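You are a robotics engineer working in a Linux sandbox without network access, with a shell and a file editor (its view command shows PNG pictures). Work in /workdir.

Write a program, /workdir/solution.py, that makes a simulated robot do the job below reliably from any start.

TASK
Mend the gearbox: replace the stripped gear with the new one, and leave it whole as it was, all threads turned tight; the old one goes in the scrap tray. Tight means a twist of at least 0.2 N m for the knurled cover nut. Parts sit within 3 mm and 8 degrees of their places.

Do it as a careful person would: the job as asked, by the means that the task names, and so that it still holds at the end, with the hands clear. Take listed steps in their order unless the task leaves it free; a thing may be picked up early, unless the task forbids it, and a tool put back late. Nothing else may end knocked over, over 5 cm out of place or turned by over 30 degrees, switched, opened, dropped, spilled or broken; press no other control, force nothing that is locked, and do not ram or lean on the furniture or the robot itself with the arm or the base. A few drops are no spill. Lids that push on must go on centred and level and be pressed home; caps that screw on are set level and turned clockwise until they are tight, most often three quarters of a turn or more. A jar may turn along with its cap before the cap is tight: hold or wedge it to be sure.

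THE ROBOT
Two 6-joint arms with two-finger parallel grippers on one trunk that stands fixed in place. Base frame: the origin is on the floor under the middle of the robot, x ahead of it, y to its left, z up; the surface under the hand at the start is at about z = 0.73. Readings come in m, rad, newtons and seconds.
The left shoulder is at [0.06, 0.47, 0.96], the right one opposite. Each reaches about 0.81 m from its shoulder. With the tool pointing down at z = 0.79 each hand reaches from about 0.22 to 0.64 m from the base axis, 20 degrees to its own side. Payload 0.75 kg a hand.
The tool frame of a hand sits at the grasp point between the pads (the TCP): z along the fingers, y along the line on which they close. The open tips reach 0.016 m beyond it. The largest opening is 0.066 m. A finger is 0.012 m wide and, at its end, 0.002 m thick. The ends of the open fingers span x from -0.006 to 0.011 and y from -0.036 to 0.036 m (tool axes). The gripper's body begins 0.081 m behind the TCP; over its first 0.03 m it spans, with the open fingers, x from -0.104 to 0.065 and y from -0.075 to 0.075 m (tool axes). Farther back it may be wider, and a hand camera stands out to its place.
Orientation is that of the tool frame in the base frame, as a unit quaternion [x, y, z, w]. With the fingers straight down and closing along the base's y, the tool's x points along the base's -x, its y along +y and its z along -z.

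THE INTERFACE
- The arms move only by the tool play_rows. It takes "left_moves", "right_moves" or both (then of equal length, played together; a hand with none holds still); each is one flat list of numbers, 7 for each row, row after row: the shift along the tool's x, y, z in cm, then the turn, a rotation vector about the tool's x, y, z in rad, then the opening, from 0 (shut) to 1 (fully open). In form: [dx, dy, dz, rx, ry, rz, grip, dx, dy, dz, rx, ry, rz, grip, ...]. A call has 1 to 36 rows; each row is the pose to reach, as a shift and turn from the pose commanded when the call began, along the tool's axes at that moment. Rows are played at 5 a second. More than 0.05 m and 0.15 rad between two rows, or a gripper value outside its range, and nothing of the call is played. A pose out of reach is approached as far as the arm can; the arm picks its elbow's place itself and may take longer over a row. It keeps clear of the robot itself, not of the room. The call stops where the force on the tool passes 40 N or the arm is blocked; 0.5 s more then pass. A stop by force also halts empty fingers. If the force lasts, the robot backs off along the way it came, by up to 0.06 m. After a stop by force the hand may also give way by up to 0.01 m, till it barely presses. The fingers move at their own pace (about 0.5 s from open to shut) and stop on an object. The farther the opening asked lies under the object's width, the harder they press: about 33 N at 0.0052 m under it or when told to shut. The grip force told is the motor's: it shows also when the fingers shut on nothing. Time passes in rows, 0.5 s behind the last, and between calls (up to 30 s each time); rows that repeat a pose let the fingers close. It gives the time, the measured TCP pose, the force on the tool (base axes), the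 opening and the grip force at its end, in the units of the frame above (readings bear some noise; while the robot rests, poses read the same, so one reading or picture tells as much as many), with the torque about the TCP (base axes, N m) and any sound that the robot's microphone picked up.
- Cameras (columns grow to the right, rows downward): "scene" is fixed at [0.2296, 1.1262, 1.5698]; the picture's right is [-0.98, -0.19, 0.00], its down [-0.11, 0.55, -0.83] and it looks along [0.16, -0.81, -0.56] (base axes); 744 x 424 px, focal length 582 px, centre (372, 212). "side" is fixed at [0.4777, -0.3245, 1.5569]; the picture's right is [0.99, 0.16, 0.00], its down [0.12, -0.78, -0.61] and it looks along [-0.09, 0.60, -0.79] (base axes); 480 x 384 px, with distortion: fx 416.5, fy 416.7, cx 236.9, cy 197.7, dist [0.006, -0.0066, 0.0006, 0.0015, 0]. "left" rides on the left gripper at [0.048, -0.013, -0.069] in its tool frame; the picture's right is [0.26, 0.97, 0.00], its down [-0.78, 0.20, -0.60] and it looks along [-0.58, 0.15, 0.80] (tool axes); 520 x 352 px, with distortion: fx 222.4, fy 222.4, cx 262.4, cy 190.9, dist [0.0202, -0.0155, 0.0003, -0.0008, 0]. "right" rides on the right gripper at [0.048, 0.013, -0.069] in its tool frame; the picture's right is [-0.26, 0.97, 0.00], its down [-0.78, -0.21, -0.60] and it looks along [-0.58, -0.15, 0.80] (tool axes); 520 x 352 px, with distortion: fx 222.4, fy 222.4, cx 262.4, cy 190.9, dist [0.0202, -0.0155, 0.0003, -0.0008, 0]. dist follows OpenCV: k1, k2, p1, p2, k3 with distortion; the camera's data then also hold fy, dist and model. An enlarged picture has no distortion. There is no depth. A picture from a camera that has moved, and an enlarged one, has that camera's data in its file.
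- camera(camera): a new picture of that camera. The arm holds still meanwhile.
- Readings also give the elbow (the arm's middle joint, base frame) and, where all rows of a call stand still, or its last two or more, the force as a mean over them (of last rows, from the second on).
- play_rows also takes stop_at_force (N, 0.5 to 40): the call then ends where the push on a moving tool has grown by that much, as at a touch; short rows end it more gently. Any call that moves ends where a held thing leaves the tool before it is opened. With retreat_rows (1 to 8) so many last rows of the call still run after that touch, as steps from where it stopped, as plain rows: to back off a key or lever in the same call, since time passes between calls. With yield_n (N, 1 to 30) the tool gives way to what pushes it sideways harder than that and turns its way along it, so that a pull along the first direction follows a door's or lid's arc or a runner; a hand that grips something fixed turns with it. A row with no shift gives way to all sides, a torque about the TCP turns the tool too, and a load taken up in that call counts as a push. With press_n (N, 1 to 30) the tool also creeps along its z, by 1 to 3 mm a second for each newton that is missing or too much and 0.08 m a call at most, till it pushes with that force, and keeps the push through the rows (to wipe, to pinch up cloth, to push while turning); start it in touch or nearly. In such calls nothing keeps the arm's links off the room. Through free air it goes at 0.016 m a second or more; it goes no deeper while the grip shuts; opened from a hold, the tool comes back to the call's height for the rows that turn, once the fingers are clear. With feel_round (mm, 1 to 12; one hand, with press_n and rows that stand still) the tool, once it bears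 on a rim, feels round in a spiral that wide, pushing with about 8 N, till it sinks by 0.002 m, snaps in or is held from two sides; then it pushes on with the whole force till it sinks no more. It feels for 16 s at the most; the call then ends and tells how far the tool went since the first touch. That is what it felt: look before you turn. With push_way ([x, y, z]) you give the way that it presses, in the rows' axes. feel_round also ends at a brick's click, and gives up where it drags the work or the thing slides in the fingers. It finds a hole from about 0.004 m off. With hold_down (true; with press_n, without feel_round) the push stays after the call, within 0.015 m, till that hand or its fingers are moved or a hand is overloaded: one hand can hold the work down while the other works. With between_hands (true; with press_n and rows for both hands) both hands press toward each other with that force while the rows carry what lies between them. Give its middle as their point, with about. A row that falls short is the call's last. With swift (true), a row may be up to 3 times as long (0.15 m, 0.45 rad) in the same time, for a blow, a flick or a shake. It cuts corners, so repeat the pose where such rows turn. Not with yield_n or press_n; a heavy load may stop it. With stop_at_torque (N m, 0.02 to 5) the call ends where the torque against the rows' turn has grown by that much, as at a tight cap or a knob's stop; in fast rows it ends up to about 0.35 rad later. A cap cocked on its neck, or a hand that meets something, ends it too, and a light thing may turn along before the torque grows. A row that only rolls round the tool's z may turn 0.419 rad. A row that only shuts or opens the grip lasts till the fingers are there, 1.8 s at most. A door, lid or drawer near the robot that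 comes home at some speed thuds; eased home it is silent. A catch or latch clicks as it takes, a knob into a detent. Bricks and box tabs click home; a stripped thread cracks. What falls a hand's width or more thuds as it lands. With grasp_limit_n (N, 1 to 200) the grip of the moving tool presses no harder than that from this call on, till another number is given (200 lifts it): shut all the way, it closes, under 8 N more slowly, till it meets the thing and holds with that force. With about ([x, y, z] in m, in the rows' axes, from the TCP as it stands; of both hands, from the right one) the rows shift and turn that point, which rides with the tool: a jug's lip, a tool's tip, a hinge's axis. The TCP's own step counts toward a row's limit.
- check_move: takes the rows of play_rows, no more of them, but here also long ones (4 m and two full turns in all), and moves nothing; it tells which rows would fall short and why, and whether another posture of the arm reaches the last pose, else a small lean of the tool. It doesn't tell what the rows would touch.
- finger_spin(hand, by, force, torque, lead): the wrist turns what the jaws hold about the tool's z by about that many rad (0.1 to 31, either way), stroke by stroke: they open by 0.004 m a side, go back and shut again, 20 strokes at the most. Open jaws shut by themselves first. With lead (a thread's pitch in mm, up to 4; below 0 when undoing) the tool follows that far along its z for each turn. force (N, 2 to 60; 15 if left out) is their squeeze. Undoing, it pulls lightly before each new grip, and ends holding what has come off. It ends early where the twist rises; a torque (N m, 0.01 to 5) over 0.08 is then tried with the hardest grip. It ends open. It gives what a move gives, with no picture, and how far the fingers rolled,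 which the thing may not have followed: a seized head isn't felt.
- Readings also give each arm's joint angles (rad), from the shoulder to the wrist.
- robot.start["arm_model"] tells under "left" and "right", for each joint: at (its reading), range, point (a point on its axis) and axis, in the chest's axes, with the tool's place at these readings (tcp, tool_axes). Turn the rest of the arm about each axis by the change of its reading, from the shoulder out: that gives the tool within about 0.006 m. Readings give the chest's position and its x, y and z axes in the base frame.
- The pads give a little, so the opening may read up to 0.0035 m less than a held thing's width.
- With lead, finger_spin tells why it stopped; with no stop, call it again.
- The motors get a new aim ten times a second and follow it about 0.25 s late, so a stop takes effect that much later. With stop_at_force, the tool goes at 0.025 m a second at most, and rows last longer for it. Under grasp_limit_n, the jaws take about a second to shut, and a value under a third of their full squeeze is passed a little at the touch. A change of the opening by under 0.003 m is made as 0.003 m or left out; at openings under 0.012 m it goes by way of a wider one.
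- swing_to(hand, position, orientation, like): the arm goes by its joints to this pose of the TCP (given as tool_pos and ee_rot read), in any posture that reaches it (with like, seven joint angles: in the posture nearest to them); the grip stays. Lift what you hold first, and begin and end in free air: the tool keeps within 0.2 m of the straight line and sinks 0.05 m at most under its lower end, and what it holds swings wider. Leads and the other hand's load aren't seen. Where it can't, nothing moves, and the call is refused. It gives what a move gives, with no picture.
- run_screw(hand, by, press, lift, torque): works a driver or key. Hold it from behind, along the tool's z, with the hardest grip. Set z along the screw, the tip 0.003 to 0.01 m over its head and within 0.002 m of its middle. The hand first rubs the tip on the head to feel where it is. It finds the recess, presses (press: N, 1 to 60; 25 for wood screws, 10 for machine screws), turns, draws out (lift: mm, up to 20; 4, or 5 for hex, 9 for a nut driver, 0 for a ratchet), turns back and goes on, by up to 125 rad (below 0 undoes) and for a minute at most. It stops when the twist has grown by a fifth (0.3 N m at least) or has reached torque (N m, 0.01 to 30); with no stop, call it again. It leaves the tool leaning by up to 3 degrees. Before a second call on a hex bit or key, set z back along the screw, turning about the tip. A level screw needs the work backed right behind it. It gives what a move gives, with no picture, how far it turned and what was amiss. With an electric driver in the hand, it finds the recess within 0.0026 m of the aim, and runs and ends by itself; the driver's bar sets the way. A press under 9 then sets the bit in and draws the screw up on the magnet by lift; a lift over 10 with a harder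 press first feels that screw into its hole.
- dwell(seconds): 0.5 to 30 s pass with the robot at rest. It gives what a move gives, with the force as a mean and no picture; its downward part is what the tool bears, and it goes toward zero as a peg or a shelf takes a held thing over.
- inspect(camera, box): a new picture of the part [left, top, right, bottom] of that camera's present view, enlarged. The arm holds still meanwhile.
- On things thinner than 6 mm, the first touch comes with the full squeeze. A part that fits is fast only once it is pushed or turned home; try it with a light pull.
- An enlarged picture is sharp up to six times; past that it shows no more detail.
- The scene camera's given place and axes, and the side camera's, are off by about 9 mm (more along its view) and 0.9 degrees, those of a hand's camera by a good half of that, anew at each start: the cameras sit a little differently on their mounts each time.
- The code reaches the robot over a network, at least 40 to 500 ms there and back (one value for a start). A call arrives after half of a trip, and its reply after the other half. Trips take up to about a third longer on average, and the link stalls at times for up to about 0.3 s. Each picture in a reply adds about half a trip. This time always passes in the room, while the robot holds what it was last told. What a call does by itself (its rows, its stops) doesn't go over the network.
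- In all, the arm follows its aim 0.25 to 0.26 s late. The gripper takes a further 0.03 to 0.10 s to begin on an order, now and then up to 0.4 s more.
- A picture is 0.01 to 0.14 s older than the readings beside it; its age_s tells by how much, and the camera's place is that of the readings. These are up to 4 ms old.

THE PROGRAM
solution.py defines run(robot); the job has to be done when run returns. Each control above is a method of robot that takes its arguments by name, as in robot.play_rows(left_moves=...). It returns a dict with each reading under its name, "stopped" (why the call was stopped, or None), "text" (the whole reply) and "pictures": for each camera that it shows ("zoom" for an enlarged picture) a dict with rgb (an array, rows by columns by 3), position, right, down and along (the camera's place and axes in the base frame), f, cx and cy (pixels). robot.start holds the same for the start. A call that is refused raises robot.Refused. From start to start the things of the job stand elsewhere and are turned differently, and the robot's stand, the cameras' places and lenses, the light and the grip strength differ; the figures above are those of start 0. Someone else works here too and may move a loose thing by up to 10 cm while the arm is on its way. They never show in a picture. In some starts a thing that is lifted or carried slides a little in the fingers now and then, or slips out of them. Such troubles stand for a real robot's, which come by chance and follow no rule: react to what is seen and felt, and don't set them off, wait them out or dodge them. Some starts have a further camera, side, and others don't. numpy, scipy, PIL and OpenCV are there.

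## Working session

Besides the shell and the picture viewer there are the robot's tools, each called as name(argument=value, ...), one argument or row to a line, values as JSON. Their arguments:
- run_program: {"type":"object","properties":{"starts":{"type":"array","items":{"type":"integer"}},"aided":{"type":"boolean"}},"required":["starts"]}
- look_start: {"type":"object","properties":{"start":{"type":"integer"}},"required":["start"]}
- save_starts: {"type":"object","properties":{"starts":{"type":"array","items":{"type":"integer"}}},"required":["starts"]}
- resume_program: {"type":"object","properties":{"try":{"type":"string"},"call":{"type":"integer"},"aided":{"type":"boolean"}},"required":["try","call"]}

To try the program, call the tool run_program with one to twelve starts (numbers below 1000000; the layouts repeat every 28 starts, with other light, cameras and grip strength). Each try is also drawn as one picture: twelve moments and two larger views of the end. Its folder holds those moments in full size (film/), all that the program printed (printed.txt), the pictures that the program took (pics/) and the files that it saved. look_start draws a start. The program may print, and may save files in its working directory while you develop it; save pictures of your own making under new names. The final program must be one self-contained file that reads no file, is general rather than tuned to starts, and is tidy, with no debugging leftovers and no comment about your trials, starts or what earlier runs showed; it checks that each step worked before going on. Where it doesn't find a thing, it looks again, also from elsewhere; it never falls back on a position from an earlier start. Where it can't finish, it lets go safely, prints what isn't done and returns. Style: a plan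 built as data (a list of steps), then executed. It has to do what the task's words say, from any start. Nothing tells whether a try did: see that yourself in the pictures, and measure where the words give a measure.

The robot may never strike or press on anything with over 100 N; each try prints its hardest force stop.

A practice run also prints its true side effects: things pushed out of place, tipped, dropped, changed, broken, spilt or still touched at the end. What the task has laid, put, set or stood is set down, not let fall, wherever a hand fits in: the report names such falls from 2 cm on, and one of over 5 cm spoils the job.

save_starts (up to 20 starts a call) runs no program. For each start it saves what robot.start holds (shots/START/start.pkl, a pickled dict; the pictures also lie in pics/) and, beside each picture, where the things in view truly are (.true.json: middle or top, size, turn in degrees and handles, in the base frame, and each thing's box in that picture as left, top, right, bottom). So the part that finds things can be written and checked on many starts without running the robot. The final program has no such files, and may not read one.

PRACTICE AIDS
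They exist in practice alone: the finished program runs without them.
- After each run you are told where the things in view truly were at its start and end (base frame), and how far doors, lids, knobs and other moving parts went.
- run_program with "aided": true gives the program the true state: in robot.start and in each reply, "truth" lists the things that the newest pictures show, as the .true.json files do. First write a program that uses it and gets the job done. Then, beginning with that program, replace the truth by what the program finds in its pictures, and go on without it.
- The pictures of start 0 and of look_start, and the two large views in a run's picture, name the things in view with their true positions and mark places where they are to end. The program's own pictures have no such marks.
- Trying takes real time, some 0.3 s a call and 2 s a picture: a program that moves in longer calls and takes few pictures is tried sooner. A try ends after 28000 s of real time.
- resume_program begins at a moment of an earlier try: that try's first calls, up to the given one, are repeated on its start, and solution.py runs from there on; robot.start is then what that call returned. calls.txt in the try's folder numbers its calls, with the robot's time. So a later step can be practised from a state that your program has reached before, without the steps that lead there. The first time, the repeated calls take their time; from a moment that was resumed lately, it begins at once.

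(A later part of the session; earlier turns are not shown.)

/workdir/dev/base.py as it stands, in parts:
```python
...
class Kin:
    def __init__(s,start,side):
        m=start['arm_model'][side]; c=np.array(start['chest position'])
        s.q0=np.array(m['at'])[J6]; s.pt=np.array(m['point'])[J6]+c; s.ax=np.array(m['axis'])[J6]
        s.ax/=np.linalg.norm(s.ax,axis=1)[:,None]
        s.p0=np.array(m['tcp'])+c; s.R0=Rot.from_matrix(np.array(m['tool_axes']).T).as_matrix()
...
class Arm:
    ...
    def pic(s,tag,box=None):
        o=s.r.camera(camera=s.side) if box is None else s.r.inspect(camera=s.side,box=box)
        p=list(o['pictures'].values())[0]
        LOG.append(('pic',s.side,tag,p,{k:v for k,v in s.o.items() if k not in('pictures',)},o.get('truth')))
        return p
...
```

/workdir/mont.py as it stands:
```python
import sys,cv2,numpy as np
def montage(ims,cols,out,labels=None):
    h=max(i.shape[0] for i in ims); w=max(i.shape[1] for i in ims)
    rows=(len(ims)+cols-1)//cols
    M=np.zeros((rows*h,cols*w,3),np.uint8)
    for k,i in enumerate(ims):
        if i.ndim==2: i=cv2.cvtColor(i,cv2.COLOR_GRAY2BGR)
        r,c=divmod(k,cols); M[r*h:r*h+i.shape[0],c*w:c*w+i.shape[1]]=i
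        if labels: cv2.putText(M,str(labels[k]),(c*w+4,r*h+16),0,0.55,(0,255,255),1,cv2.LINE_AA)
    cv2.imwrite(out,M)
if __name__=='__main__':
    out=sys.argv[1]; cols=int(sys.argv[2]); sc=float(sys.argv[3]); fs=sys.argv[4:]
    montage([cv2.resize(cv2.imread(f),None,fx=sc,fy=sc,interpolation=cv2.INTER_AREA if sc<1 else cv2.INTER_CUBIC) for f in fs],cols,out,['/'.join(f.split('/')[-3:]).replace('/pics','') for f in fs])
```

```bash
cd /workdir; cat > dev/show.py <<'E'
import sys,pickle,cv2,numpy as np
sys.path.insert(0,'/workdir')
from mont import montage
def pics(run,tag=None):
    d=pickle.load(open(f'/workdir/runs/{run}/log.pkl','rb'))
    return [e for e in d['log'] if e[0]=='pic' and (tag is None or e[2] in tag.split(','))]
if __name__=='__main__':
    P=pics(sys.argv[1],sys.argv[2]); cols=int(sys.argv[3]); sc=float(sys.argv[4])
    idx=[int(x) for x in sys.argv[5].split(',')] if len(sys.argv)>5 else range(len(P))
    montage([cv2.resize(P[i][3]['rgb'][:,:,::-1],None,fx=sc,fy=sc,interpolation=cv2.INTER_CUBIC) for i in idx],cols,'/workdir/v/a.png',[f'{i} {P[i][2]}' for i in idx])
E
python3 dev/show.py 005_start0 Hz,Nz 3 1.15; cat runs/005_start0/printed.txt | head; python3 - <<'E'
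import sys; sys.path.insert(0,'dev')
from show import *
for e in pics('005_start0','H,N'):
    print(e[2],[ (t['centre'],t['yaw']) for t in e[5] if t['name']=='gearbox housing'], e[4]['left_tool_pos'])
E
```

```text
H [([0.387, 0.246, 0.783], -117.0)] [0.3866, 0.2472, 0.8901]
H [([0.387, 0.246, 0.783], -117.0)] [0.388, 0.2457, 0.8817]
H [([0.387, 0.246, 0.783], -117.0)] [0.385, 0.2474, 0.8827]
H [([0.387, 0.246, 0.783], -117.0)] [0.3877, 0.2475, 0.8749]
H [([0.387, 0.246, 0.783], -117.0)] [0.385, 0.2467, 0.8792]
H [([0.387, 0.246, 0.783], -117.0)] [0.3861, 0.2476, 0.8797]
H [([0.387, 0.246, 0.783], -117.0)] [0.3892, 0.2485, 0.8719]
N [([0.387, 0.246, 0.783], -117.0)] [0.3716, 0.1146, 0.819]
N [([0.387, 0.246, 0.783], -117.0)] [0.3728, 0.1184, 0.7798]
N [([0.383, 0.247, 0.784], -120.0)] [0.3795, 0.1253, 0.7808]
N [([0.384, 0.247, 0.783], -120.0)] [0.3714, 0.1189, 0.797]
```

View /workdir/v/a.png

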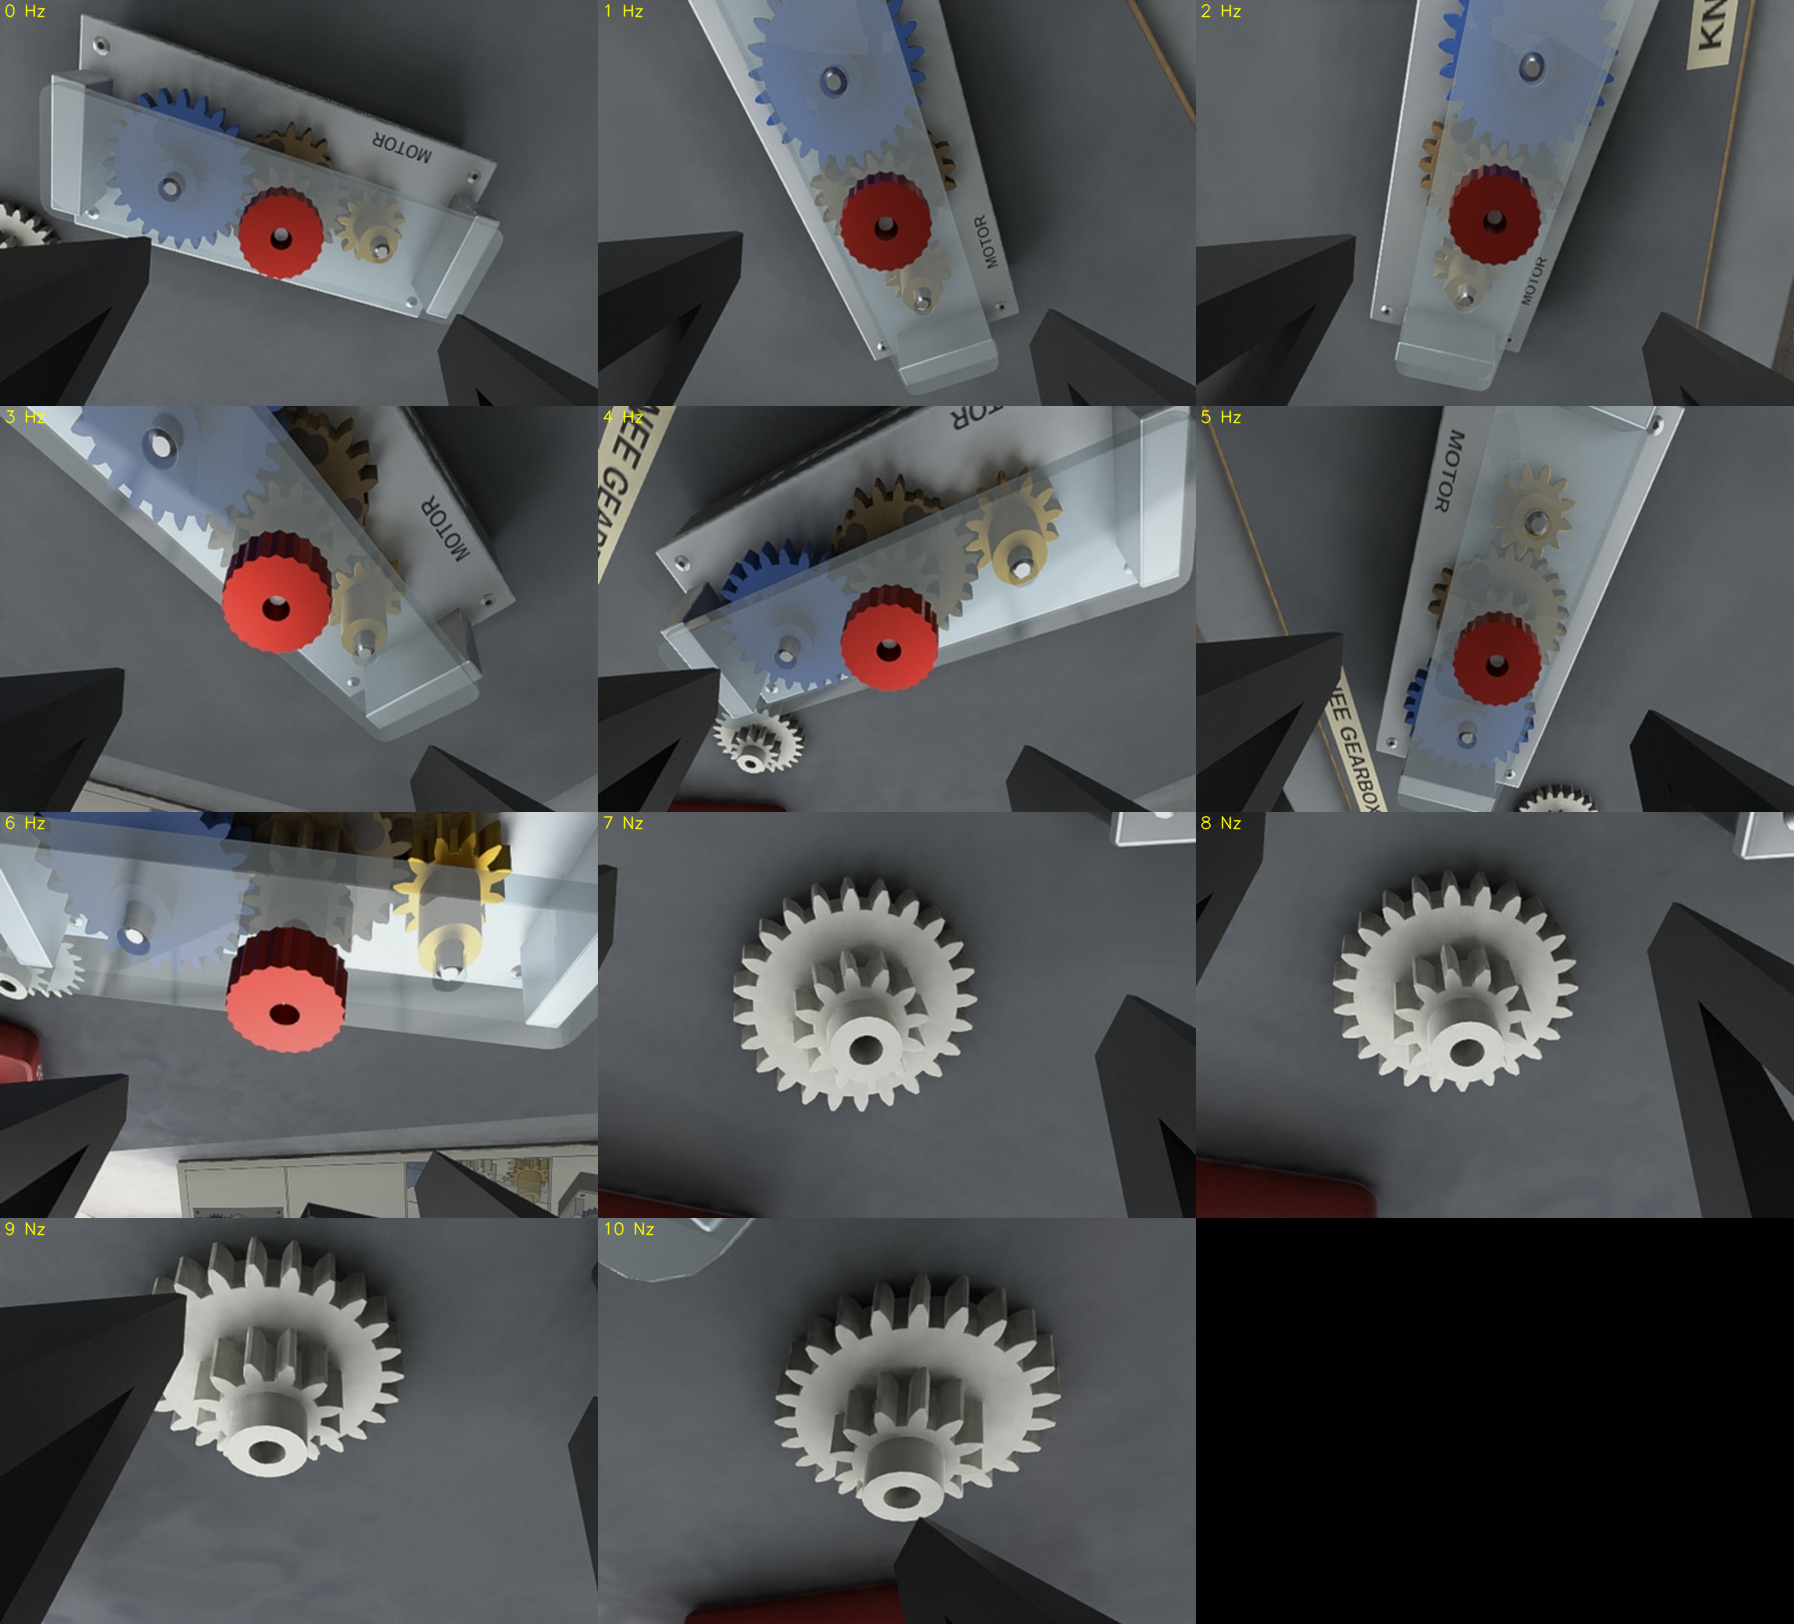

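```bash
cd /workdir; python3 - <<'E'
import sys,pickle,numpy as np; sys.path.insert(0,'dev')
from base import *
for run in ('005_start0','005_start4'):
  d=pickle.load(open(f'runs/{run}/log.pkl','rb'))
  for e in d['log']:
    if e[0]=='move':
        o=e[3]; s=e[1]
        extra={k:v for k,v in o.items() if k not in('text','truth','t','stopped') and not k.startswith(('left_','right_','chest')) and 'allow' not in k}
        print(o['t'],s,len(e[2]),e[2][-1][0],np.round((np.array(o[s+'_tool_pos'])-e[2][-1][0])*1000,1),o[s+'_joint angles'],extra)
E
python3 dev/show.py 005_start4 finger,fingerz 4 0.85
```

```text
3.6 right 14 [ 0.3 -0.3  1. ] [ 1.7  0.2 -2.4] [0.604, -0.185, 0.0, 1.986, 0.014, 1.34, 0.604] {}
6.6 left 10 [0.45 0.35 0.95] [-2.2  2.2 -0.6] [0.346, 0.049, 0.0, 1.92, -0.131, 0.904, 0.415] {}
8.6 left 5 [0.45 0.35 0.95] [-1.8  2.  -0.3] [0.346, 0.049, 0.0, 1.918, -0.131, 0.904, 0.415] {}
12.1 left 5 [0.45 0.35 0.95] [-1.5  1.8  0. ] [0.346, 0.051, 0.0, 1.916, -0.131, 0.904, 0.41] {}
15.6 left 5 [0.45 0.35 0.95] [-1.2  1.4  0.2] [0.347, 0.051, 0.0, 1.915, -0.131, 0.902, 0.412] {}
19.1 left 5 [0.45 0.35 0.95] [-0.9  1.1  0.3] [0.347, 0.051, 0.0, 1.915, -0.131, 0.902, 0.412] {}
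22.7 left 5 [0.45 0.35 0.95] [-0.8  1.   0.3] [0.347, 0.051, 0.0, 1.915, -0.131, 0.902, 0.412] {}
26.7 left 3 [0.45 0.35 0.95] [-0.6  0.8  0.3] [0.347, 0.052, 0.0, 1.913, -0.133, 0.901, 0.412] {}
29.1 left 7 [0.387 0.246 0.89 ] [-0.4  1.2  0.1] [0.602, 0.257, 0.0, 1.82, -0.009, 1.068, 0.134] {}
33.3 left 9 [0.387 0.246 0.88 ] [ 1.  -0.3  1.7] [0.602, 0.272, 0.0, 1.826, -0.005, 1.042, 1.026] {}
37.3 left 8 [0.387 0.246 0.89 ] [-2.   1.4 -7.3] [0.602, 0.272, 0.0, 1.824, -0.005, 1.065, 1.698] {}
41.8 left 11 [0.387 0.246 0.88 ] [ 0.7  1.5 -5.1] [0.735, 0.155, 0.0, 2.093, -0.457, 0.665, 1.089] {}
46.5 left 12 [0.387 0.246 0.88 ] [-2.   0.7 -0.8] [0.511, 0.152, 0.0, 2.051, 0.272, 0.719, -0.852] {}
50.9 left 10 [0.387 0.246 0.88 ] [-0.9  1.6 -0.3] [0.602, 0.271, 0.0, 1.838, -0.009, 1.035, -1.435] {}
55.9 left 16 [0.387 0.246 0.875] [ 2.2  2.5 -3.1] [0.599, 0.059, 0.0, 2.363, -0.192, 0.066, 0.096] {'left hand out of reach, approached as far as the arm can': "row 13 (row 13: the arm can't take that pose from this posture; short by 0.0 m and 0.105 rad)"}
59.8 left 8 [0.4  0.11 0.9 ] [-26.3   0.  -14.6] [0.878, 0.574, 0.0, 1.323, -0.059, 1.346, 0.098] {}
61.7 left 5 [0.4  0.11 0.83] [-28.4   4.6 -11. ] [0.874, 0.649, 0.0, 1.428, -0.059, 1.159, 0.099] {}
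64.9 left 4 [0.4  0.11 0.79] [-27.2   8.4 -10.2] [0.867, 0.714, 0.0, 1.457, -0.063, 1.065, 0.099] {}
68.8 left 8 [0.4  0.11 0.8 ] [-20.5  15.3 -19.2] [0.93, 0.611, 0.0, 1.684, -0.37, 0.77, 0.956] {}
73.9 left 14 [0.4  0.11 0.81] [-28.6   8.9 -13. ] [0.665, 0.546, 0.0, 1.812, 0.73, 0.682, -1.576] {}
3.2 right 13 [ 0.3 -0.3  1. ] [-0.2 -1.  -0.7] [0.606, -0.195, 0.0, 1.99, 0.012, 1.344, 0.604] {}
5.0 left 6 [0.45 0.35 0.95] [ 1.5 -0.2  4.9] [0.347, 0.047, 0.0, 1.906, -0.129, 0.902, 0.41] {}
6.6 left 5 [0.45 0.35 0.95] [ 1.3 -0.1  4.5] [0.347, 0.047, 0.0, 1.906, -0.129, 0.902, 0.41] {}
8.7 left 5 [0.45 0.35 0.95] [1.2 0.  2.9] [0.347, 0.051, 0.0, 1.908, -0.131, 0.902, 0.412] {}
10.5 left 5 [0.45 0.35 0.95] [ 1.5 -0.7  2.3] [0.347, 0.051, 0.0, 1.909, -0.131, 0.894, 0.412] {}
12.6 left 5 [0.45 0.35 0.95] [ 1.3 -0.4  2. ] [0.347, 0.051, 0.0, 1.911, -0.133, 0.895, 0.414] {}
14.6 left 5 [0.45 0.35 0.95] [1.1 0.2 1.6] [0.349, 0.051, 0.0, 1.911, -0.133, 0.897, 0.417] {}
16.6 left 3 [0.45 0.35 0.95] [0.8 0.4 1.3] [0.349, 0.051, 0.0, 1.911, -0.134, 0.897, 0.419] {}
19.0 left 9 [0.372 0.192 0.89 ] [-0.8  2.8 -1.4] [0.73, 0.316, 0.0, 1.733, -0.014, 1.096, 1.201] {}
21.6 left 9 [0.372 0.192 0.88 ] [ 1.3 -0.5  0.5] [0.73, 0.337, 0.0, 1.731, -0.009, 1.072, 2.093] {}
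24.1 left 8 [0.372 0.192 0.89 ] [-1.1  2.  -7.5] [0.73, 0.337, 0.0, 1.724, -0.009, 1.101, 2.768] {}
27.2 left 11 [0.372 0.192 0.88 ] [ 2.8 -0.8  4. ] [0.904, 0.407, 0.0, 1.667, -0.412, 1.218, 2.058] {}
30.4 left 12 [0.372 0.192 0.88 ] [ 0.6 -0.3 -5.5] [0.812, 0.229, 0.0, 1.957, -0.264, 0.738, 0.757] {}
33.3 left 10 [0.372 0.192 0.88 ] [-0.7  1.7 -0.1] [0.731, 0.33, 0.0, 1.745, -0.01, 1.066, -0.363] {}
37.3 left 16 [0.372 0.192 0.875] [0.5 3.  0.3] [1.056, 0.365, 0.0, 1.925, -0.909, 1.047, 2.086] {}
40.6 left 12 [0.417 0.034 0.9  ] [ 0.8  0.9 -2. ] [0.887, 0.855, 0.0, 0.763, -0.012, 1.534, 0.286] {}
42.2 left 5 [0.417 0.034 0.83 ] [ 2.6 -0.6  2.9] [0.887, 0.908, 0.0, 0.881, -0.012, 1.353, 0.286] {}
43.8 left 4 [0.417 0.034 0.79 ] [ 2.8 -0.6  1.6] [0.885, 0.962, 0.0, 0.918, -0.01, 1.262, 0.286] {}
46.3 left 8 [0.417 0.034 0.8  ] [  0.3   4.8 -14.5] [0.969, 0.843, 0.0, 1.204, -0.305, 0.972, 1.122] {}
49.9 left 14 [0.417 0.034 0.81 ] [-0.4  2.3 -1.6] [0.747, 0.684, 0.0, 1.534, 0.731, 0.599, -1.304] {}
```

View /workdir/v/a.png

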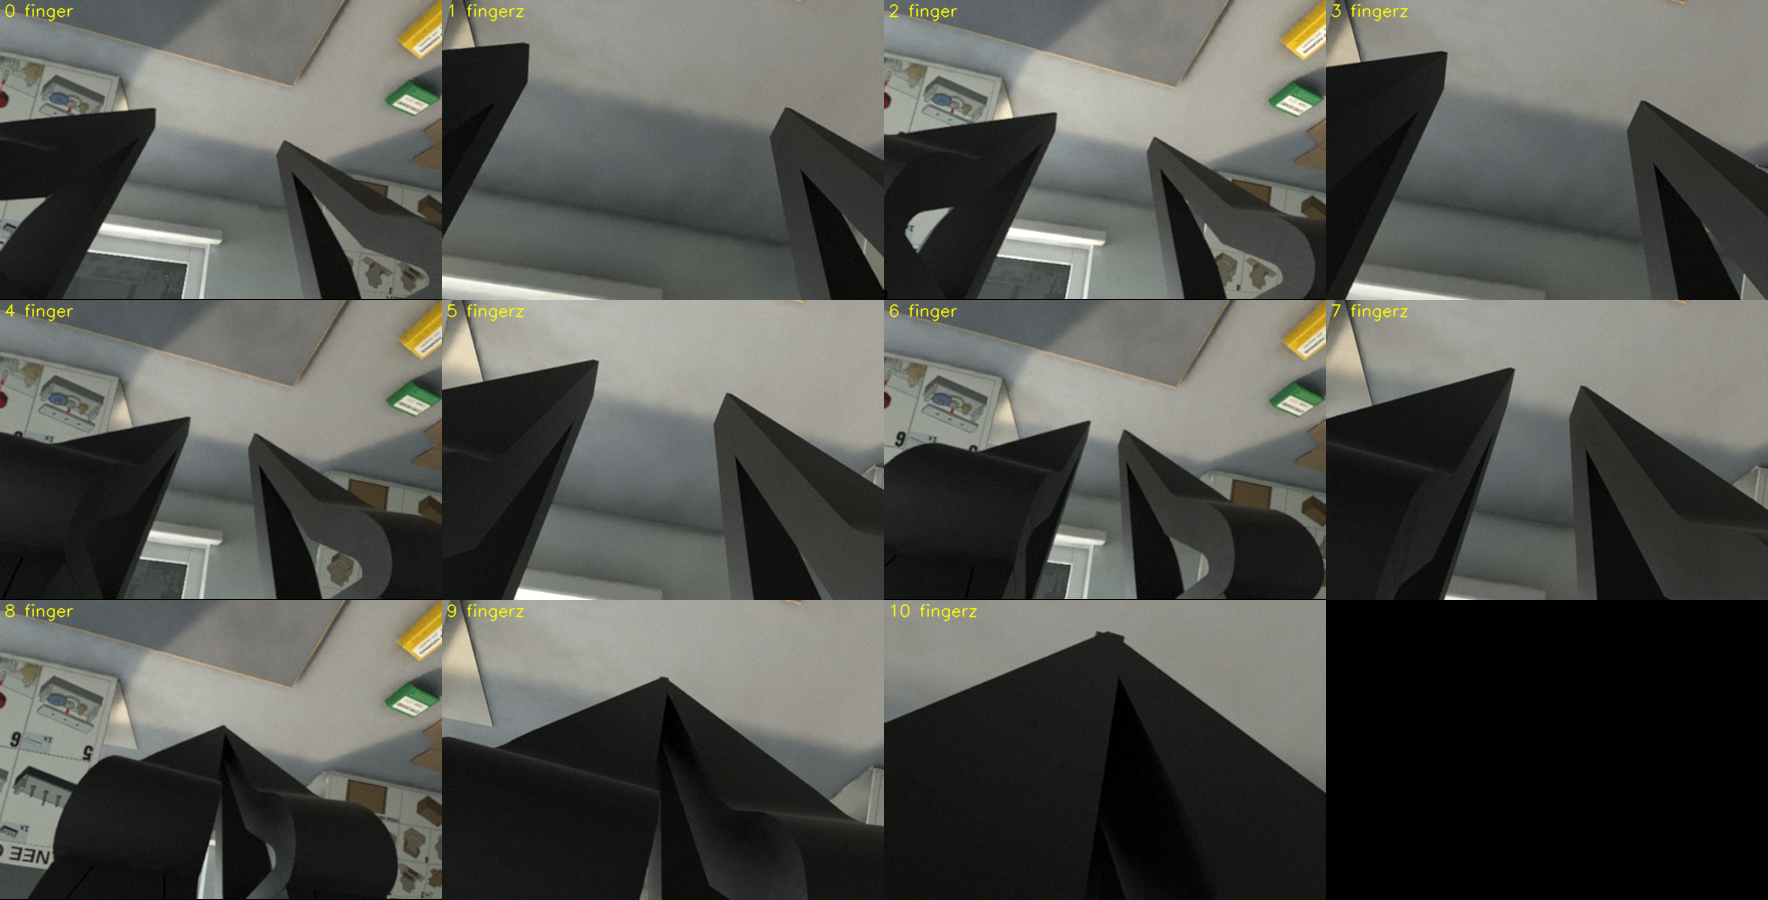

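```bash
cd /workdir; python3 dev/show.py 005_start22 Hz 2 1.8 0,3,4,6
```

```text
(no output)
```

View /workdir/v/a.png

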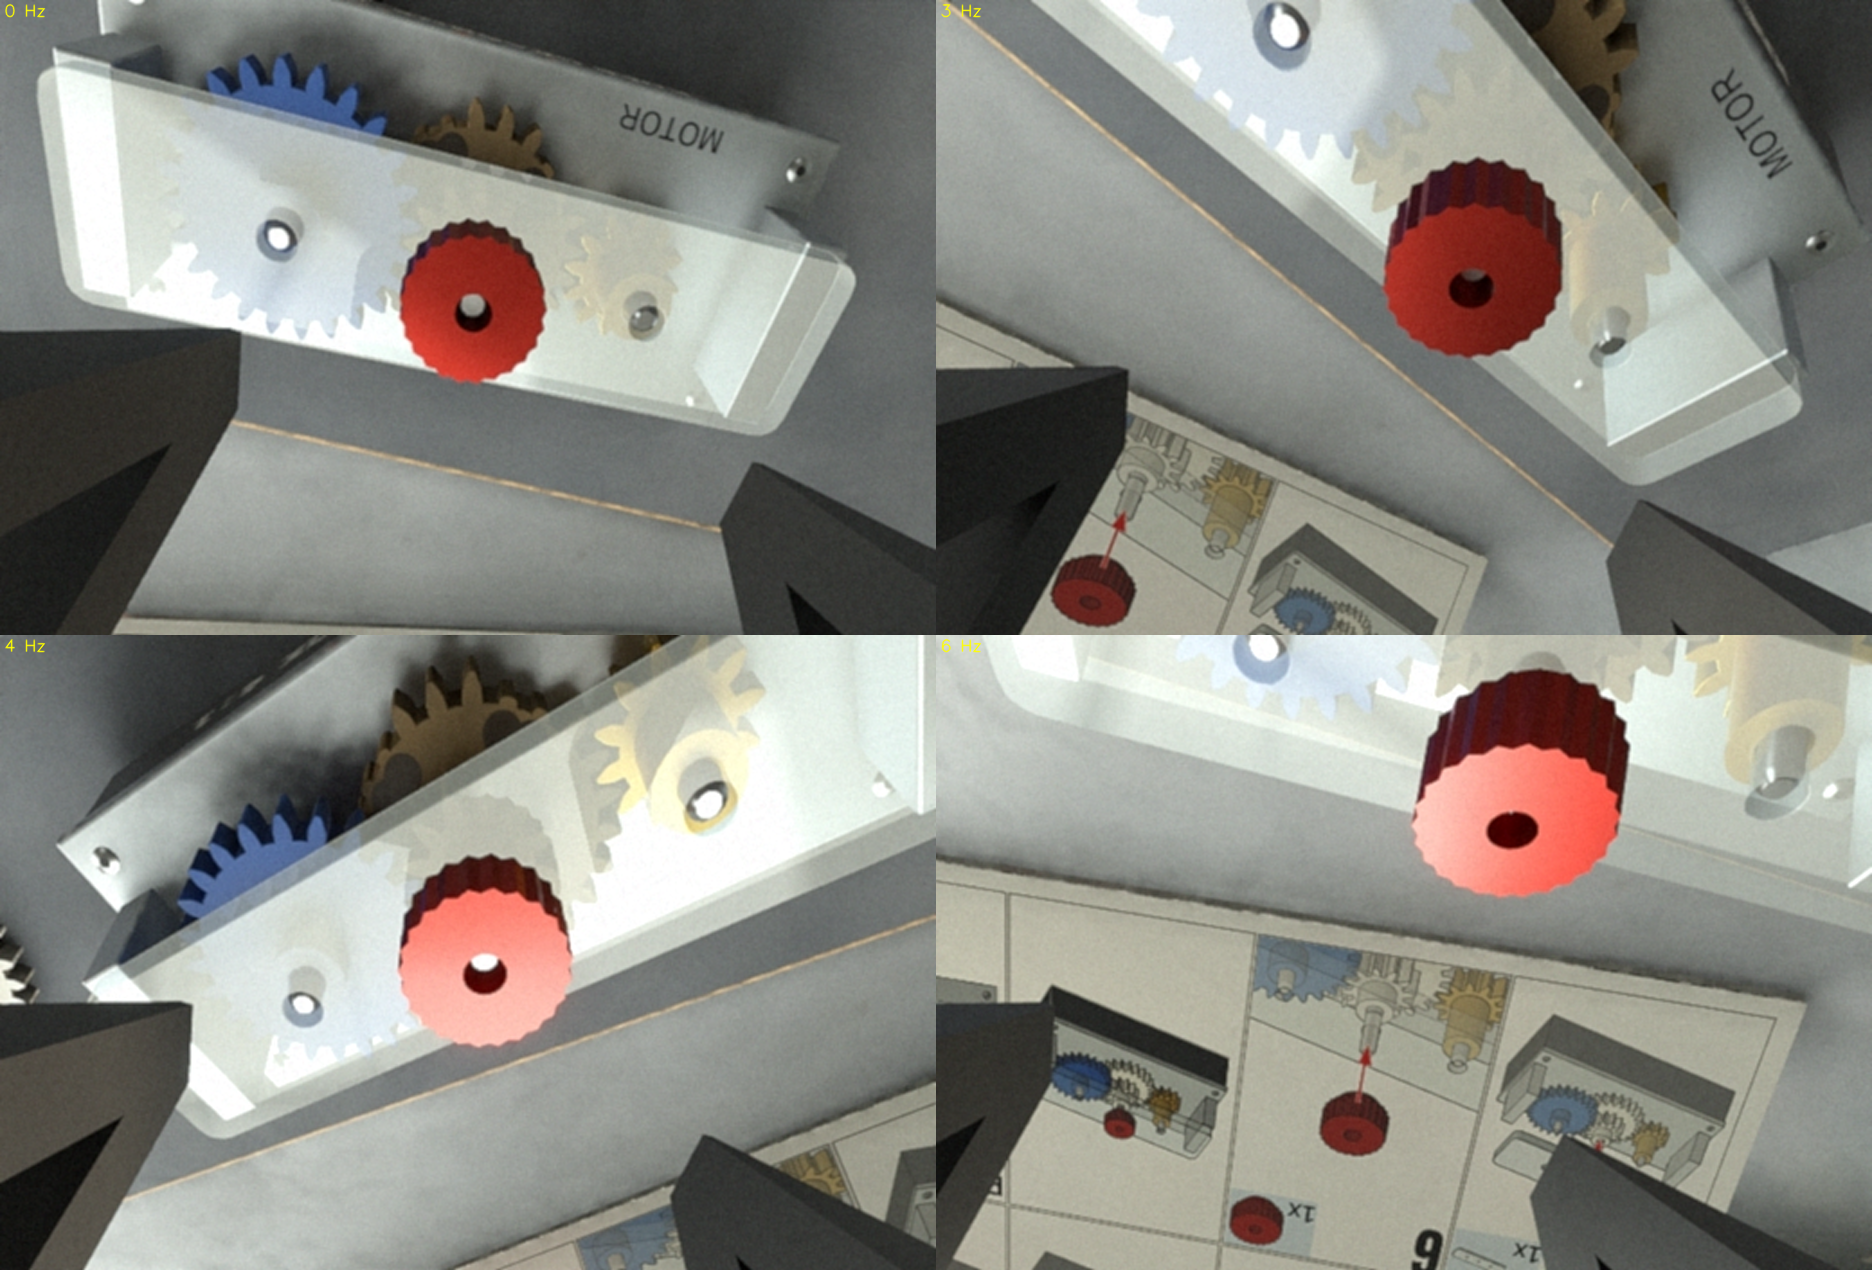

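```bash
cd /workdir; cat > dev/vis.py <<'E'
import numpy as np, cv2
from scipy.spatial.transform import Rotation as Rot
MM=1e-3
def rv(w): return cv2.Rodrigues(np.array(w,float))[0]
def lg(R): return Rot.from_matrix(R).as_rotvec()
def pose(R=None,p=(0,0,0)):
    T=np.eye(4); T[:3,3]=p
    if R is not None: T[:3,:3]=R
    return T
def inv(T): return pose(T[:3,:3].T,-T[:3,:3].T@T[:3,3])
def xf(T,P): return np.asarray(P)@T[:3,:3].T+T[:3,3]
def flat(x,y,z,yaw): return pose(rv([0,0,yaw]),(x,y,z))

def circle(r,c=(0,0),n=None):
    n=n or int(np.clip(r*8,16,64))
    a=np.arange(n)*2*np.pi/n
    return np.c_[c[0]+r*np.cos(a),c[1]+r*np.sin(a)]
def rect(a,b,c=(0,0),r=0):
    if r==0: return np.array([[a,-b],[a,b],[-a,b],[-a,-b]],float)+c
    out=[]
    for k,(sx,sy) in enumerate(((1,1),(-1,1),(-1,-1),(1,-1))):
        t=np.linspace(0,np.pi/2,5)+k*np.pi/2
        out.append(np.c_[sx*(a-r)+r*np.cos(t),sy*(b-r)+r*np.sin(t)])
    return np.vstack(out)+c
def teeth(n,profile,phase=0):
    r=np.array([p[0] for p in profile]); a=np.array([p[1] for p in profile])/r
    r=np.r_[r,r[::-1]]; a=np.r_[-a,a[::-1]]
    A=(a[None]+phase+np.arange(n)[:,None]*2*np.pi/n).ravel(); r=np.tile(r,n)
    return np.c_[r*np.cos(A),r*np.sin(A)]

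class Shape:
    def __init__(s):
        s.P=np.zeros((0,3)); s.T=np.zeros((0,3)); s.N=np.zeros((0,3)); s.W=np.zeros(0); s.G=np.zeros(0,int)
        s.solids=[]; s.posts=[]; s.counts=[]; s.g=0
    def line(s,a,b,normal=(0,0,0),step=1.5,weight=1.,n=None):
        a,b=np.array(a,float),np.array(b,float); L=np.linalg.norm(b-a)
        if s.fixed is not None: n=s.fixed[len(s.counts)]
        n=n or max(1,int(round(L/step))); s.counts.append(n)
        t=(np.arange(n)+.5)/n
        s._P.append((a+t[:,None]*(b-a))*MM); s._T.append(np.tile((b-a)/L,(n,1))); s._N.append(np.tile(normal,(n,1))); s._W.append(np.full(n,weight*min(1,L/n/1.0))); s._G.append(np.full(n,s.g))
    def begin(s,fixed=None):
        s._P,s._T,s._N,s._W,s._G=[],[],[],[],[]; s.fixed=fixed; return s
    def end(s):
        s.P,s.T,s.N=(np.vstack(x).astype(float) for x in (s._P,s._T,s._N)); s.W=np.concatenate(s._W); s.G=np.concatenate(s._G); return s
    def rim(s,poly,z,facing=False,**kw):
        s.g+=1
        for a,b in zip(poly,np.roll(poly,-1,0)):
            d=(b-a)/np.linalg.norm(b-a)
            s.line([*a,z],[*b,z],(d[1],-d[0],0) if facing else (0,0,0),**kw)
    def solid(s,poly,z0,z1):
        lo=poly.min(0)-1; size=np.ceil((poly.max(0)+1-lo)*5).astype(int)
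        m=np.zeros(size[::-1],np.uint8); cv2.fillPoly(m,[np.round((poly-lo)*5*16).astype(np.int32)],1,shift=4)
        s.solids.append((cv2.erode(m,np.ones((5,5),np.uint8))>0,lo*MM,z0*MM,z1*MM))
    def prism(s,poly,z0,z1,foot=True,corners=False,**kw):
        s.rim(poly,z1,**kw)
        if foot: s.rim(poly,z0,facing=True,**kw)
        if corners:
            for a in poly: s.g+=1; s.line([*a,z0+1],[*a,z1-1],**kw)
        s.solid(poly,z0,z1)
    def post(s,c,r,z0,z1,**kw):
        s.g+=1
        for z in np.linspace(z0+.7,z1-.7,6): s.posts.append((c[0]*MM,c[1]*MM,z*MM,r*MM))
    def samples(s,eye):
        P,T,N,W=s.P,s.T,s.N,s.W
        if s.posts:
            q=np.array(s.posts); d=eye[:2]-q[:,:2]; L=np.maximum(np.linalg.norm(d,axis=1),q[:,3]*1.001)
            a=np.arctan2(d[:,1],d[:,0]); b=np.arccos(q[:,3]/L)
            E=np.vstack([np.c_[q[:,0]+q[:,3]*np.cos(a+k*b),q[:,1]+q[:,3]*np.sin(a+k*b),q[:,2]] for k in(-1,1)])
            P=np.vstack([P,E]); T=np.vstack([T,np.tile([0,0,1.],(len(E),1))]); N=np.vstack([N,0*E]); W=np.r_[W,np.ones(len(E))]
        return P,T,N,W
    def hides(s,P,eye):
        hid=np.zeros(len(P),bool); D=eye-P
        dz=np.where(np.abs(D[:,2])<1e-6,1e-6,D[:,2])
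        for m,lo,z0,z1 in s.solids:
            ta,tb=(z0+2e-4-P[:,2])/dz,(z1-2e-4-P[:,2])/dz
            t0,t1=np.maximum(np.minimum(ta,tb),0.002),np.minimum(np.maximum(ta,tb),1)
            k=np.nonzero((t1>t0)&~hid)[0]
            if not len(k): continue
            t=t0[k,None]+(t1-t0)[k,None]*np.linspace(0,1,9)
            ij=np.round((P[k,None,:2]+t[...,None]*D[k,None,:2]-lo)*5000).astype(int)
            hid[k]=m[np.clip(ij[...,1],0,m.shape[0]-1),np.clip(ij[...,0],0,m.shape[1]-1)].any(1)
        return hid

class View:
    def __init__(s,pic):
        s.rgb=pic['rgb']; s.f=pic['f']; s.c=np.array([pic['cx'],pic['cy']])-0.5
        R=np.c_[pic['right'],pic['down'],pic['along']]
        s.T=pose(Rot.from_matrix(R).as_matrix(),pic['position'])
        s.h,s.w=s.rgb.shape[:2]
        x=s.rgb.astype(np.float32)
        s.img=cv2.GaussianBlur(np.sqrt(x+12)*20,(0,0),0.8)
        s.blocked=np.zeros((s.h,s.w),bool); s._field=None
    def project(s,P): return s.c+s.f*P[...,:2]/np.maximum(P[...,2:],1e-3)
    def field(s):
        if s._field is None:
            im=cv2.GaussianBlur(s.img,(0,0),0.8)
            gx,gy=cv2.Sobel(im,cv2.CV_32F,1,0)/8,cv2.Sobel(im,cv2.CV_32F,0,1)/8
            a,b=(gx*gx-gy*gy).mean(2),(2*gx*gy).mean(2)
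            m=np.sqrt(np.hypot(a,b)); th=np.arctan2(b,a)/2
            X,Y=np.meshgrid(np.arange(s.w,dtype=np.float32),np.arange(s.h,dtype=np.float32))
            near=[cv2.remap(m,X+k*np.cos(th),Y+k*np.sin(th),cv2.INTER_LINEAR,borderMode=cv2.BORDER_REPLICATE) for k in(-1,1)]
            s.noise=max(0.25,float(np.median(m)))
            w=((m>=near[0])&(m>=near[1]))*np.clip((m/s.noise-1.5)/4,0,1)
            s._field=np.dstack([w*np.cos(2*th),w*np.sin(2*th)]).astype(np.float32)
        return s._field

def visible(view,shape,T,others=(),margin=3):
    eye=inv(T)[:3,3]
    P,D,N,W=shape.samples(eye)
    C=xf(T,P); uv=view.project(C)
    ray=eye-P; ray/=np.linalg.norm(ray,axis=1)[:,None]
    ok=(C[:,2]>0.02)&(uv>margin).all(1)&(uv<(view.w-1-margin,view.h-1-margin)).all(1)
    ok&=~N.any(1)|((N*ray).sum(1)>0.08)
    ok&=np.abs((D*ray).sum(1))<0.985
    k=np.nonzero(ok)[0]
    k=k[~view.blocked[uv[k,1].astype(int),uv[k,0].astype(int)]]
    k=k[~shape.hides(P[k],eye)]
    for o,To in others:
        k=k[~o.hides(xf(inv(To),C[k]),inv(To)[:3,3])]
    return k,P[k],D[k],W[k]
def normals(view,C,D):
    t=D[:,:2]*C[:,2:]-C[:,:2]*D[:,2:]
    t/=np.linalg.norm(t,axis=1)[:,None]+1e-12
    return np.c_[-t[:,1],t[:,0]]
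def seek(view,uv,n,reach):
    view.field()
    d=np.arange(-reach-1.5,reach+1.6,0.5,dtype=np.float32); t=np.c_[n[:,1],-n[:,0]]
    g=[]
    for k in(-1,0,1):
        q=((uv+k*t)[:,None]+d[None,:,None]*n[:,None]).astype(np.float32)
        g.append(cv2.remap(view.img,q[...,0],q[...,1],cv2.INTER_LINEAR,borderMode=cv2.BORDER_REPLICATE))
    m=sum(g)/3; across=np.sqrt(((m[:,2:]-m[:,:-2])**2).mean(2)); along=np.sqrt((((g[2]-g[0])[:,1:-1]/2)**2).mean(2))
    d=d[1:-1]
    a,b,c=across[:,:-2],across[:,1:-1],across[:,2:]
    peak=(b>=a)&(b>c)&(along[:,1:-1]<0.7*b)
    off=d[1:-1]+0.25*(a-c)/np.minimum(a-2*b+c,-1e-6)
    strength=peak*np.clip((b/view.noise-1.5)/5,0,1)
    merit=strength*np.sqrt(b/(b.max(1,keepdims=True)+1e-6))*np.exp(-0.5*(off/(0.6*reach))**2*peak)
    j=merit.argmax(1); i=np.arange(len(j))
    return np.where(peak[i,j],off[i,j],0),strength[i,j]
def draw(view,items,sc=2):
    im=cv2.resize(view.rgb[:,:,::-1],None,fx=sc,fy=sc,interpolation=cv2.INTER_CUBIC)
    for k,(shape,T,oth) in enumerate(items):
        _,P,D,W=visible(view,shape,T,oth)
        for u in (view.project(xf(T,P))+.5)*sc-.5:
            cv2.circle(im,tuple(np.round(u*16).astype(int)),14,[(0,255,0),(0,255,255),(255,0,255),(255,255,0),(0,128,255)][k%5],-1,cv2.LINE_AA,4)
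    return im
def shifts(view,uv,n,W,reach,blur):
    F=cv2.GaussianBlur(view.field(),(0,0),blur)*blur*2.5
    F=cv2.copyMakeBorder(F,reach,reach,reach,reach,cv2.BORDER_CONSTANT)
    ij=np.round(uv).astype(int); lo=ij.min(0); hi=ij.max(0)+1
    K=np.zeros((hi[1]-lo[1],hi[0]-lo[0],2),np.float32)
    np.add.at(K,(ij[:,1]-lo[1],ij[:,0]-lo[0]),np.c_[n[:,0]**2-n[:,1]**2,2*n[:,0]*n[:,1]]*W[:,None])
    return cv2.matchTemplate(F[lo[1]:hi[1]+2*reach,lo[0]:hi[0]+2*reach],K,cv2.TM_CCORR)/W.sum()
def refine(view,shape,T,others=(),reaches=(8,6,4,3,2,2),sig=(0.01,0.1)):
    T0=T.copy(); mid=shape.P.mean(0); rel=[(o,inv(T)@To) for o,To in others]
    for reach in reaches:
        _,P,D,W=visible(view,shape,T,[(o,T@r) for o,r in rel])
        if len(P)<10: return T,0
        C=xf(T,P); uv=view.project(C); n=normals(view,C,D@T[:3,:3].T)
        off,st=seek(view,uv,n,reach)
        G=np.c_[n,-(n*C[:,:2]).sum(1)/C[:,2]]*view.f/C[:,2:]
        c=xf(T,mid); J=np.c_[G,np.cross(C-c,G)]
        e=np.r_[xf(T0,mid)-c,lg(T0[:3,:3]@T[:3,:3].T)]; Pi=np.diag(np.repeat(sig,3)**-2.)
        x=np.zeros(6)
        for it in range(6):
            w=W*st/(1+((off-J@x)/max(0.5,reach/(2+it)))**2)
            x=np.linalg.solve(J.T@(w[:,None]*J)+Pi,J.T@(w*off)+Pi@e)
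        R=rv(x[3:]); T=pose(R,c-R@c+x[:3])@T
    return T,float((W*st*np.exp(-0.5*(off-J@x)**2)).sum()/W.sum())
def locate(view,shape,Ts,reach,others=(),top=4,blur=2.5,**kw):
    c=[]
    for T in Ts:
        _,P,D,W=visible(view,shape,T,[(o,T@r) for o,r in others])
        if len(P)<10: continue
        C=xf(T,P); uv=view.project(C); S=shifts(view,uv,normals(view,C,D@T[:3,:3].T),W,reach,blur)
        j,i=np.unravel_index(S.argmax(),S.shape)
        m=uv.mean(0); a=np.r_[m-view.c,view.f]; b=a+[i-reach,j-reach,0]
        ax=np.cross(a,b)/np.linalg.norm(a)/np.linalg.norm(b)
        c.append((S.max(),pose(rv(ax))@T))
    c.sort(key=lambda x:-x[0])
    return max((refine(view,shape,T,[(o,T@r) for o,r in others],**kw) for _,T in c[:top]),key=lambda x:x[1])
E
cat > dev/calib.py <<'E'
import sys; sys.path.insert(0,'/workdir/dev')
from vis import *
from show import pics, montage
np.set_printoptions(precision=3,suppress=True,linewidth=200)
def joint(build,par,free,views,Ts,reaches,others=None,verbose=True):
    par=dict(par)
    for reach in reaches:
        sh=build(par,None); var=[]
        for k in free:
            p=dict(par); p[k]+=0.01; var.append(build(p,sh.counts))
        nf=len(free); H=np.eye(nf)*0.5; g=np.zeros(nf); keep=[]; q=[]
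        for vi,(v,T) in enumerate(zip(views,Ts)):
            k,P,D,W=visible(v,sh,T,[(o,T@r) for o,r in (others[vi] if others else [])]); eye=inv(T)[:3,3]
            C=xf(T,P); uv=v.project(C); n=normals(v,C,D@T[:3,:3].T); off,st=seek(v,uv,n,reach)
            G=np.c_[n,-(n*C[:,:2]).sum(1)/C[:,2]]*v.f/C[:,2:]; c=C.mean(0); J=np.c_[G,np.cross(C-c,G)]
            B=np.array([((xf(T,s.samples(eye)[0][k])-C)*G).sum(1)/0.01 for s in var]).T
            w=W*st/(1+(off/max(0.6,reach/3))**2)
            A=np.linalg.inv(J.T@(w[:,None]*J)+np.diag([1e4]*3+[1e2]*3)); JB=J.T@(w[:,None]*B); Jr=J.T@(w*off)
            H+=B.T@(w[:,None]*B)-JB.T@A@JB; g+=B.T@(w*off)-JB.T@A@Jr; keep.append((A,JB,Jr,c))
            q.append((W*st*np.exp(-.5*off**2)).sum()/W.sum())
        d=np.linalg.solve(H,g)
        for k,x in zip(free,d): par[k]+=x
        for i,(A,JB,Jr,c) in enumerate(keep):
            x=A@(Jr-JB@d); R=rv(x[3:]); Ts[i]=pose(R,c-R@c+x[:3])@Ts[i]
    if verbose:
        sd=np.sqrt(np.diag(np.linalg.inv(H)))
        print('q',np.round(q,2)); print({k:(round(float(par[k]),2),round(float(s),2)) for k,s in zip(free,sd)})
    return par,Ts
def truthpose(truth,name):
    t=[t for t in truth if t['name']==name][0]
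    return flat(t['centre'][0],t['centre'][1],t['foot_top_z'][0],np.radians(t['yaw']))
E
cat > dev/fitgear.py <<'E'
from calib import *
par=dict(R0=21.5,R1=23,R2=24.3,R3=25.6,W0=1.5,W1=1.4,W2=1.0,W3=0.45,r0=9.5,r1=11,r2=12.3,r3=13.6,w0=1.4,w1=1.4,w2=1.0,w3=0.4,z1=8,z2=18,z3=26,hub=7,bore=3.2,ph=0.)
def build(p,fixed):
    s=Shape().begin(fixed)
    s.prism(teeth(24,[(p[f'R{i}'],p[f'W{i}']) for i in range(4)]),0,p['z1'])
    s.prism(teeth(12,[(p[f'r{i}'],p[f'w{i}']) for i in range(4)],p['ph']/12),p['z1'],p['z2'])
    s.prism(circle(p['hub'],n=48),p['z2'],p['z3']); s.post((0,0),p['hub'],p['z2'],p['z3'])
    s.rim(circle(p['bore'],n=24),p['z3'])
    return s.end()
if __name__=='__main__':
    sh=build(par,None); views=[];Ts=[]
    for run in ('005_start0','005_start4','005_start22'):
        for e in pics(run,'Nz'):
            v=View(e[3]); T=inv(v.T)@truthpose(e[5],'new gear')
            T2,q=locate(v,sh,[T@flat(0,0,z,np.radians(a)) for a in range(0,30,3) for z in (-.008,-.004,0,.004,.008)],110)
            print(run,q)
            if q>0.25: views.append(v);Ts.append(T2)
    free=[k for k in par if k not in('R1','R2','r1','r2','z3')]
    par,Ts=joint(build,par,free,views,Ts,[6,6,4,4,3,3,3,2,2,2,2])
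    sh=build(par,None)
    montage([draw(v,[(sh,T,[])],1.7) for v,T in list(zip(views,Ts))[::2][:4]],2,'/workdir/v/a.png')
E
cd dev; time python3 fitgear.py
```

```text
005_start0 0.6600597941745288
005_start0 0.6594450796645669
005_start0 0.5971463838954013
005_start0 0.6908522436183512
005_start4 0.6332691963745057
005_start4 0.6261392713294885
005_start4 0.6363467419748038
005_start4 0.6611860427362672
005_start22 0.593929441908694
005_start22 0.5864794258101025
005_start22 0.6135438572875771
005_start22 0.4683457029463341
q [0.69 0.68 0.61 0.7  0.69 0.67 0.66 0.69 0.65 0.63 0.63 0.32]
{'R0': (21.63, 0.06), 'R3': (25.83, 0.05), 'W0': (1.5, 0.71), 'W1': (1.65, 0.72), 'W2': (1.25, 0.71), 'W3': (0.44, 0.69), 'r0': (9.51, 0.03), 'r3': (13.65, 0.04), 'w0': (3.43, 0.13), 'w1': (-0.13, 0.1), 'w2': (0.03, 0.11), 'w3': (1.63, 0.14), 'z1': (7.93, 0.03), 'z2': (17.96, 0.03), 'hub': (7.07, 0.02), 'bore': (3.15, 0.02), 'ph': (0.02, 0.02)}
real	0m17.731s
user	0m15.932s
sys	0m0.391s
```

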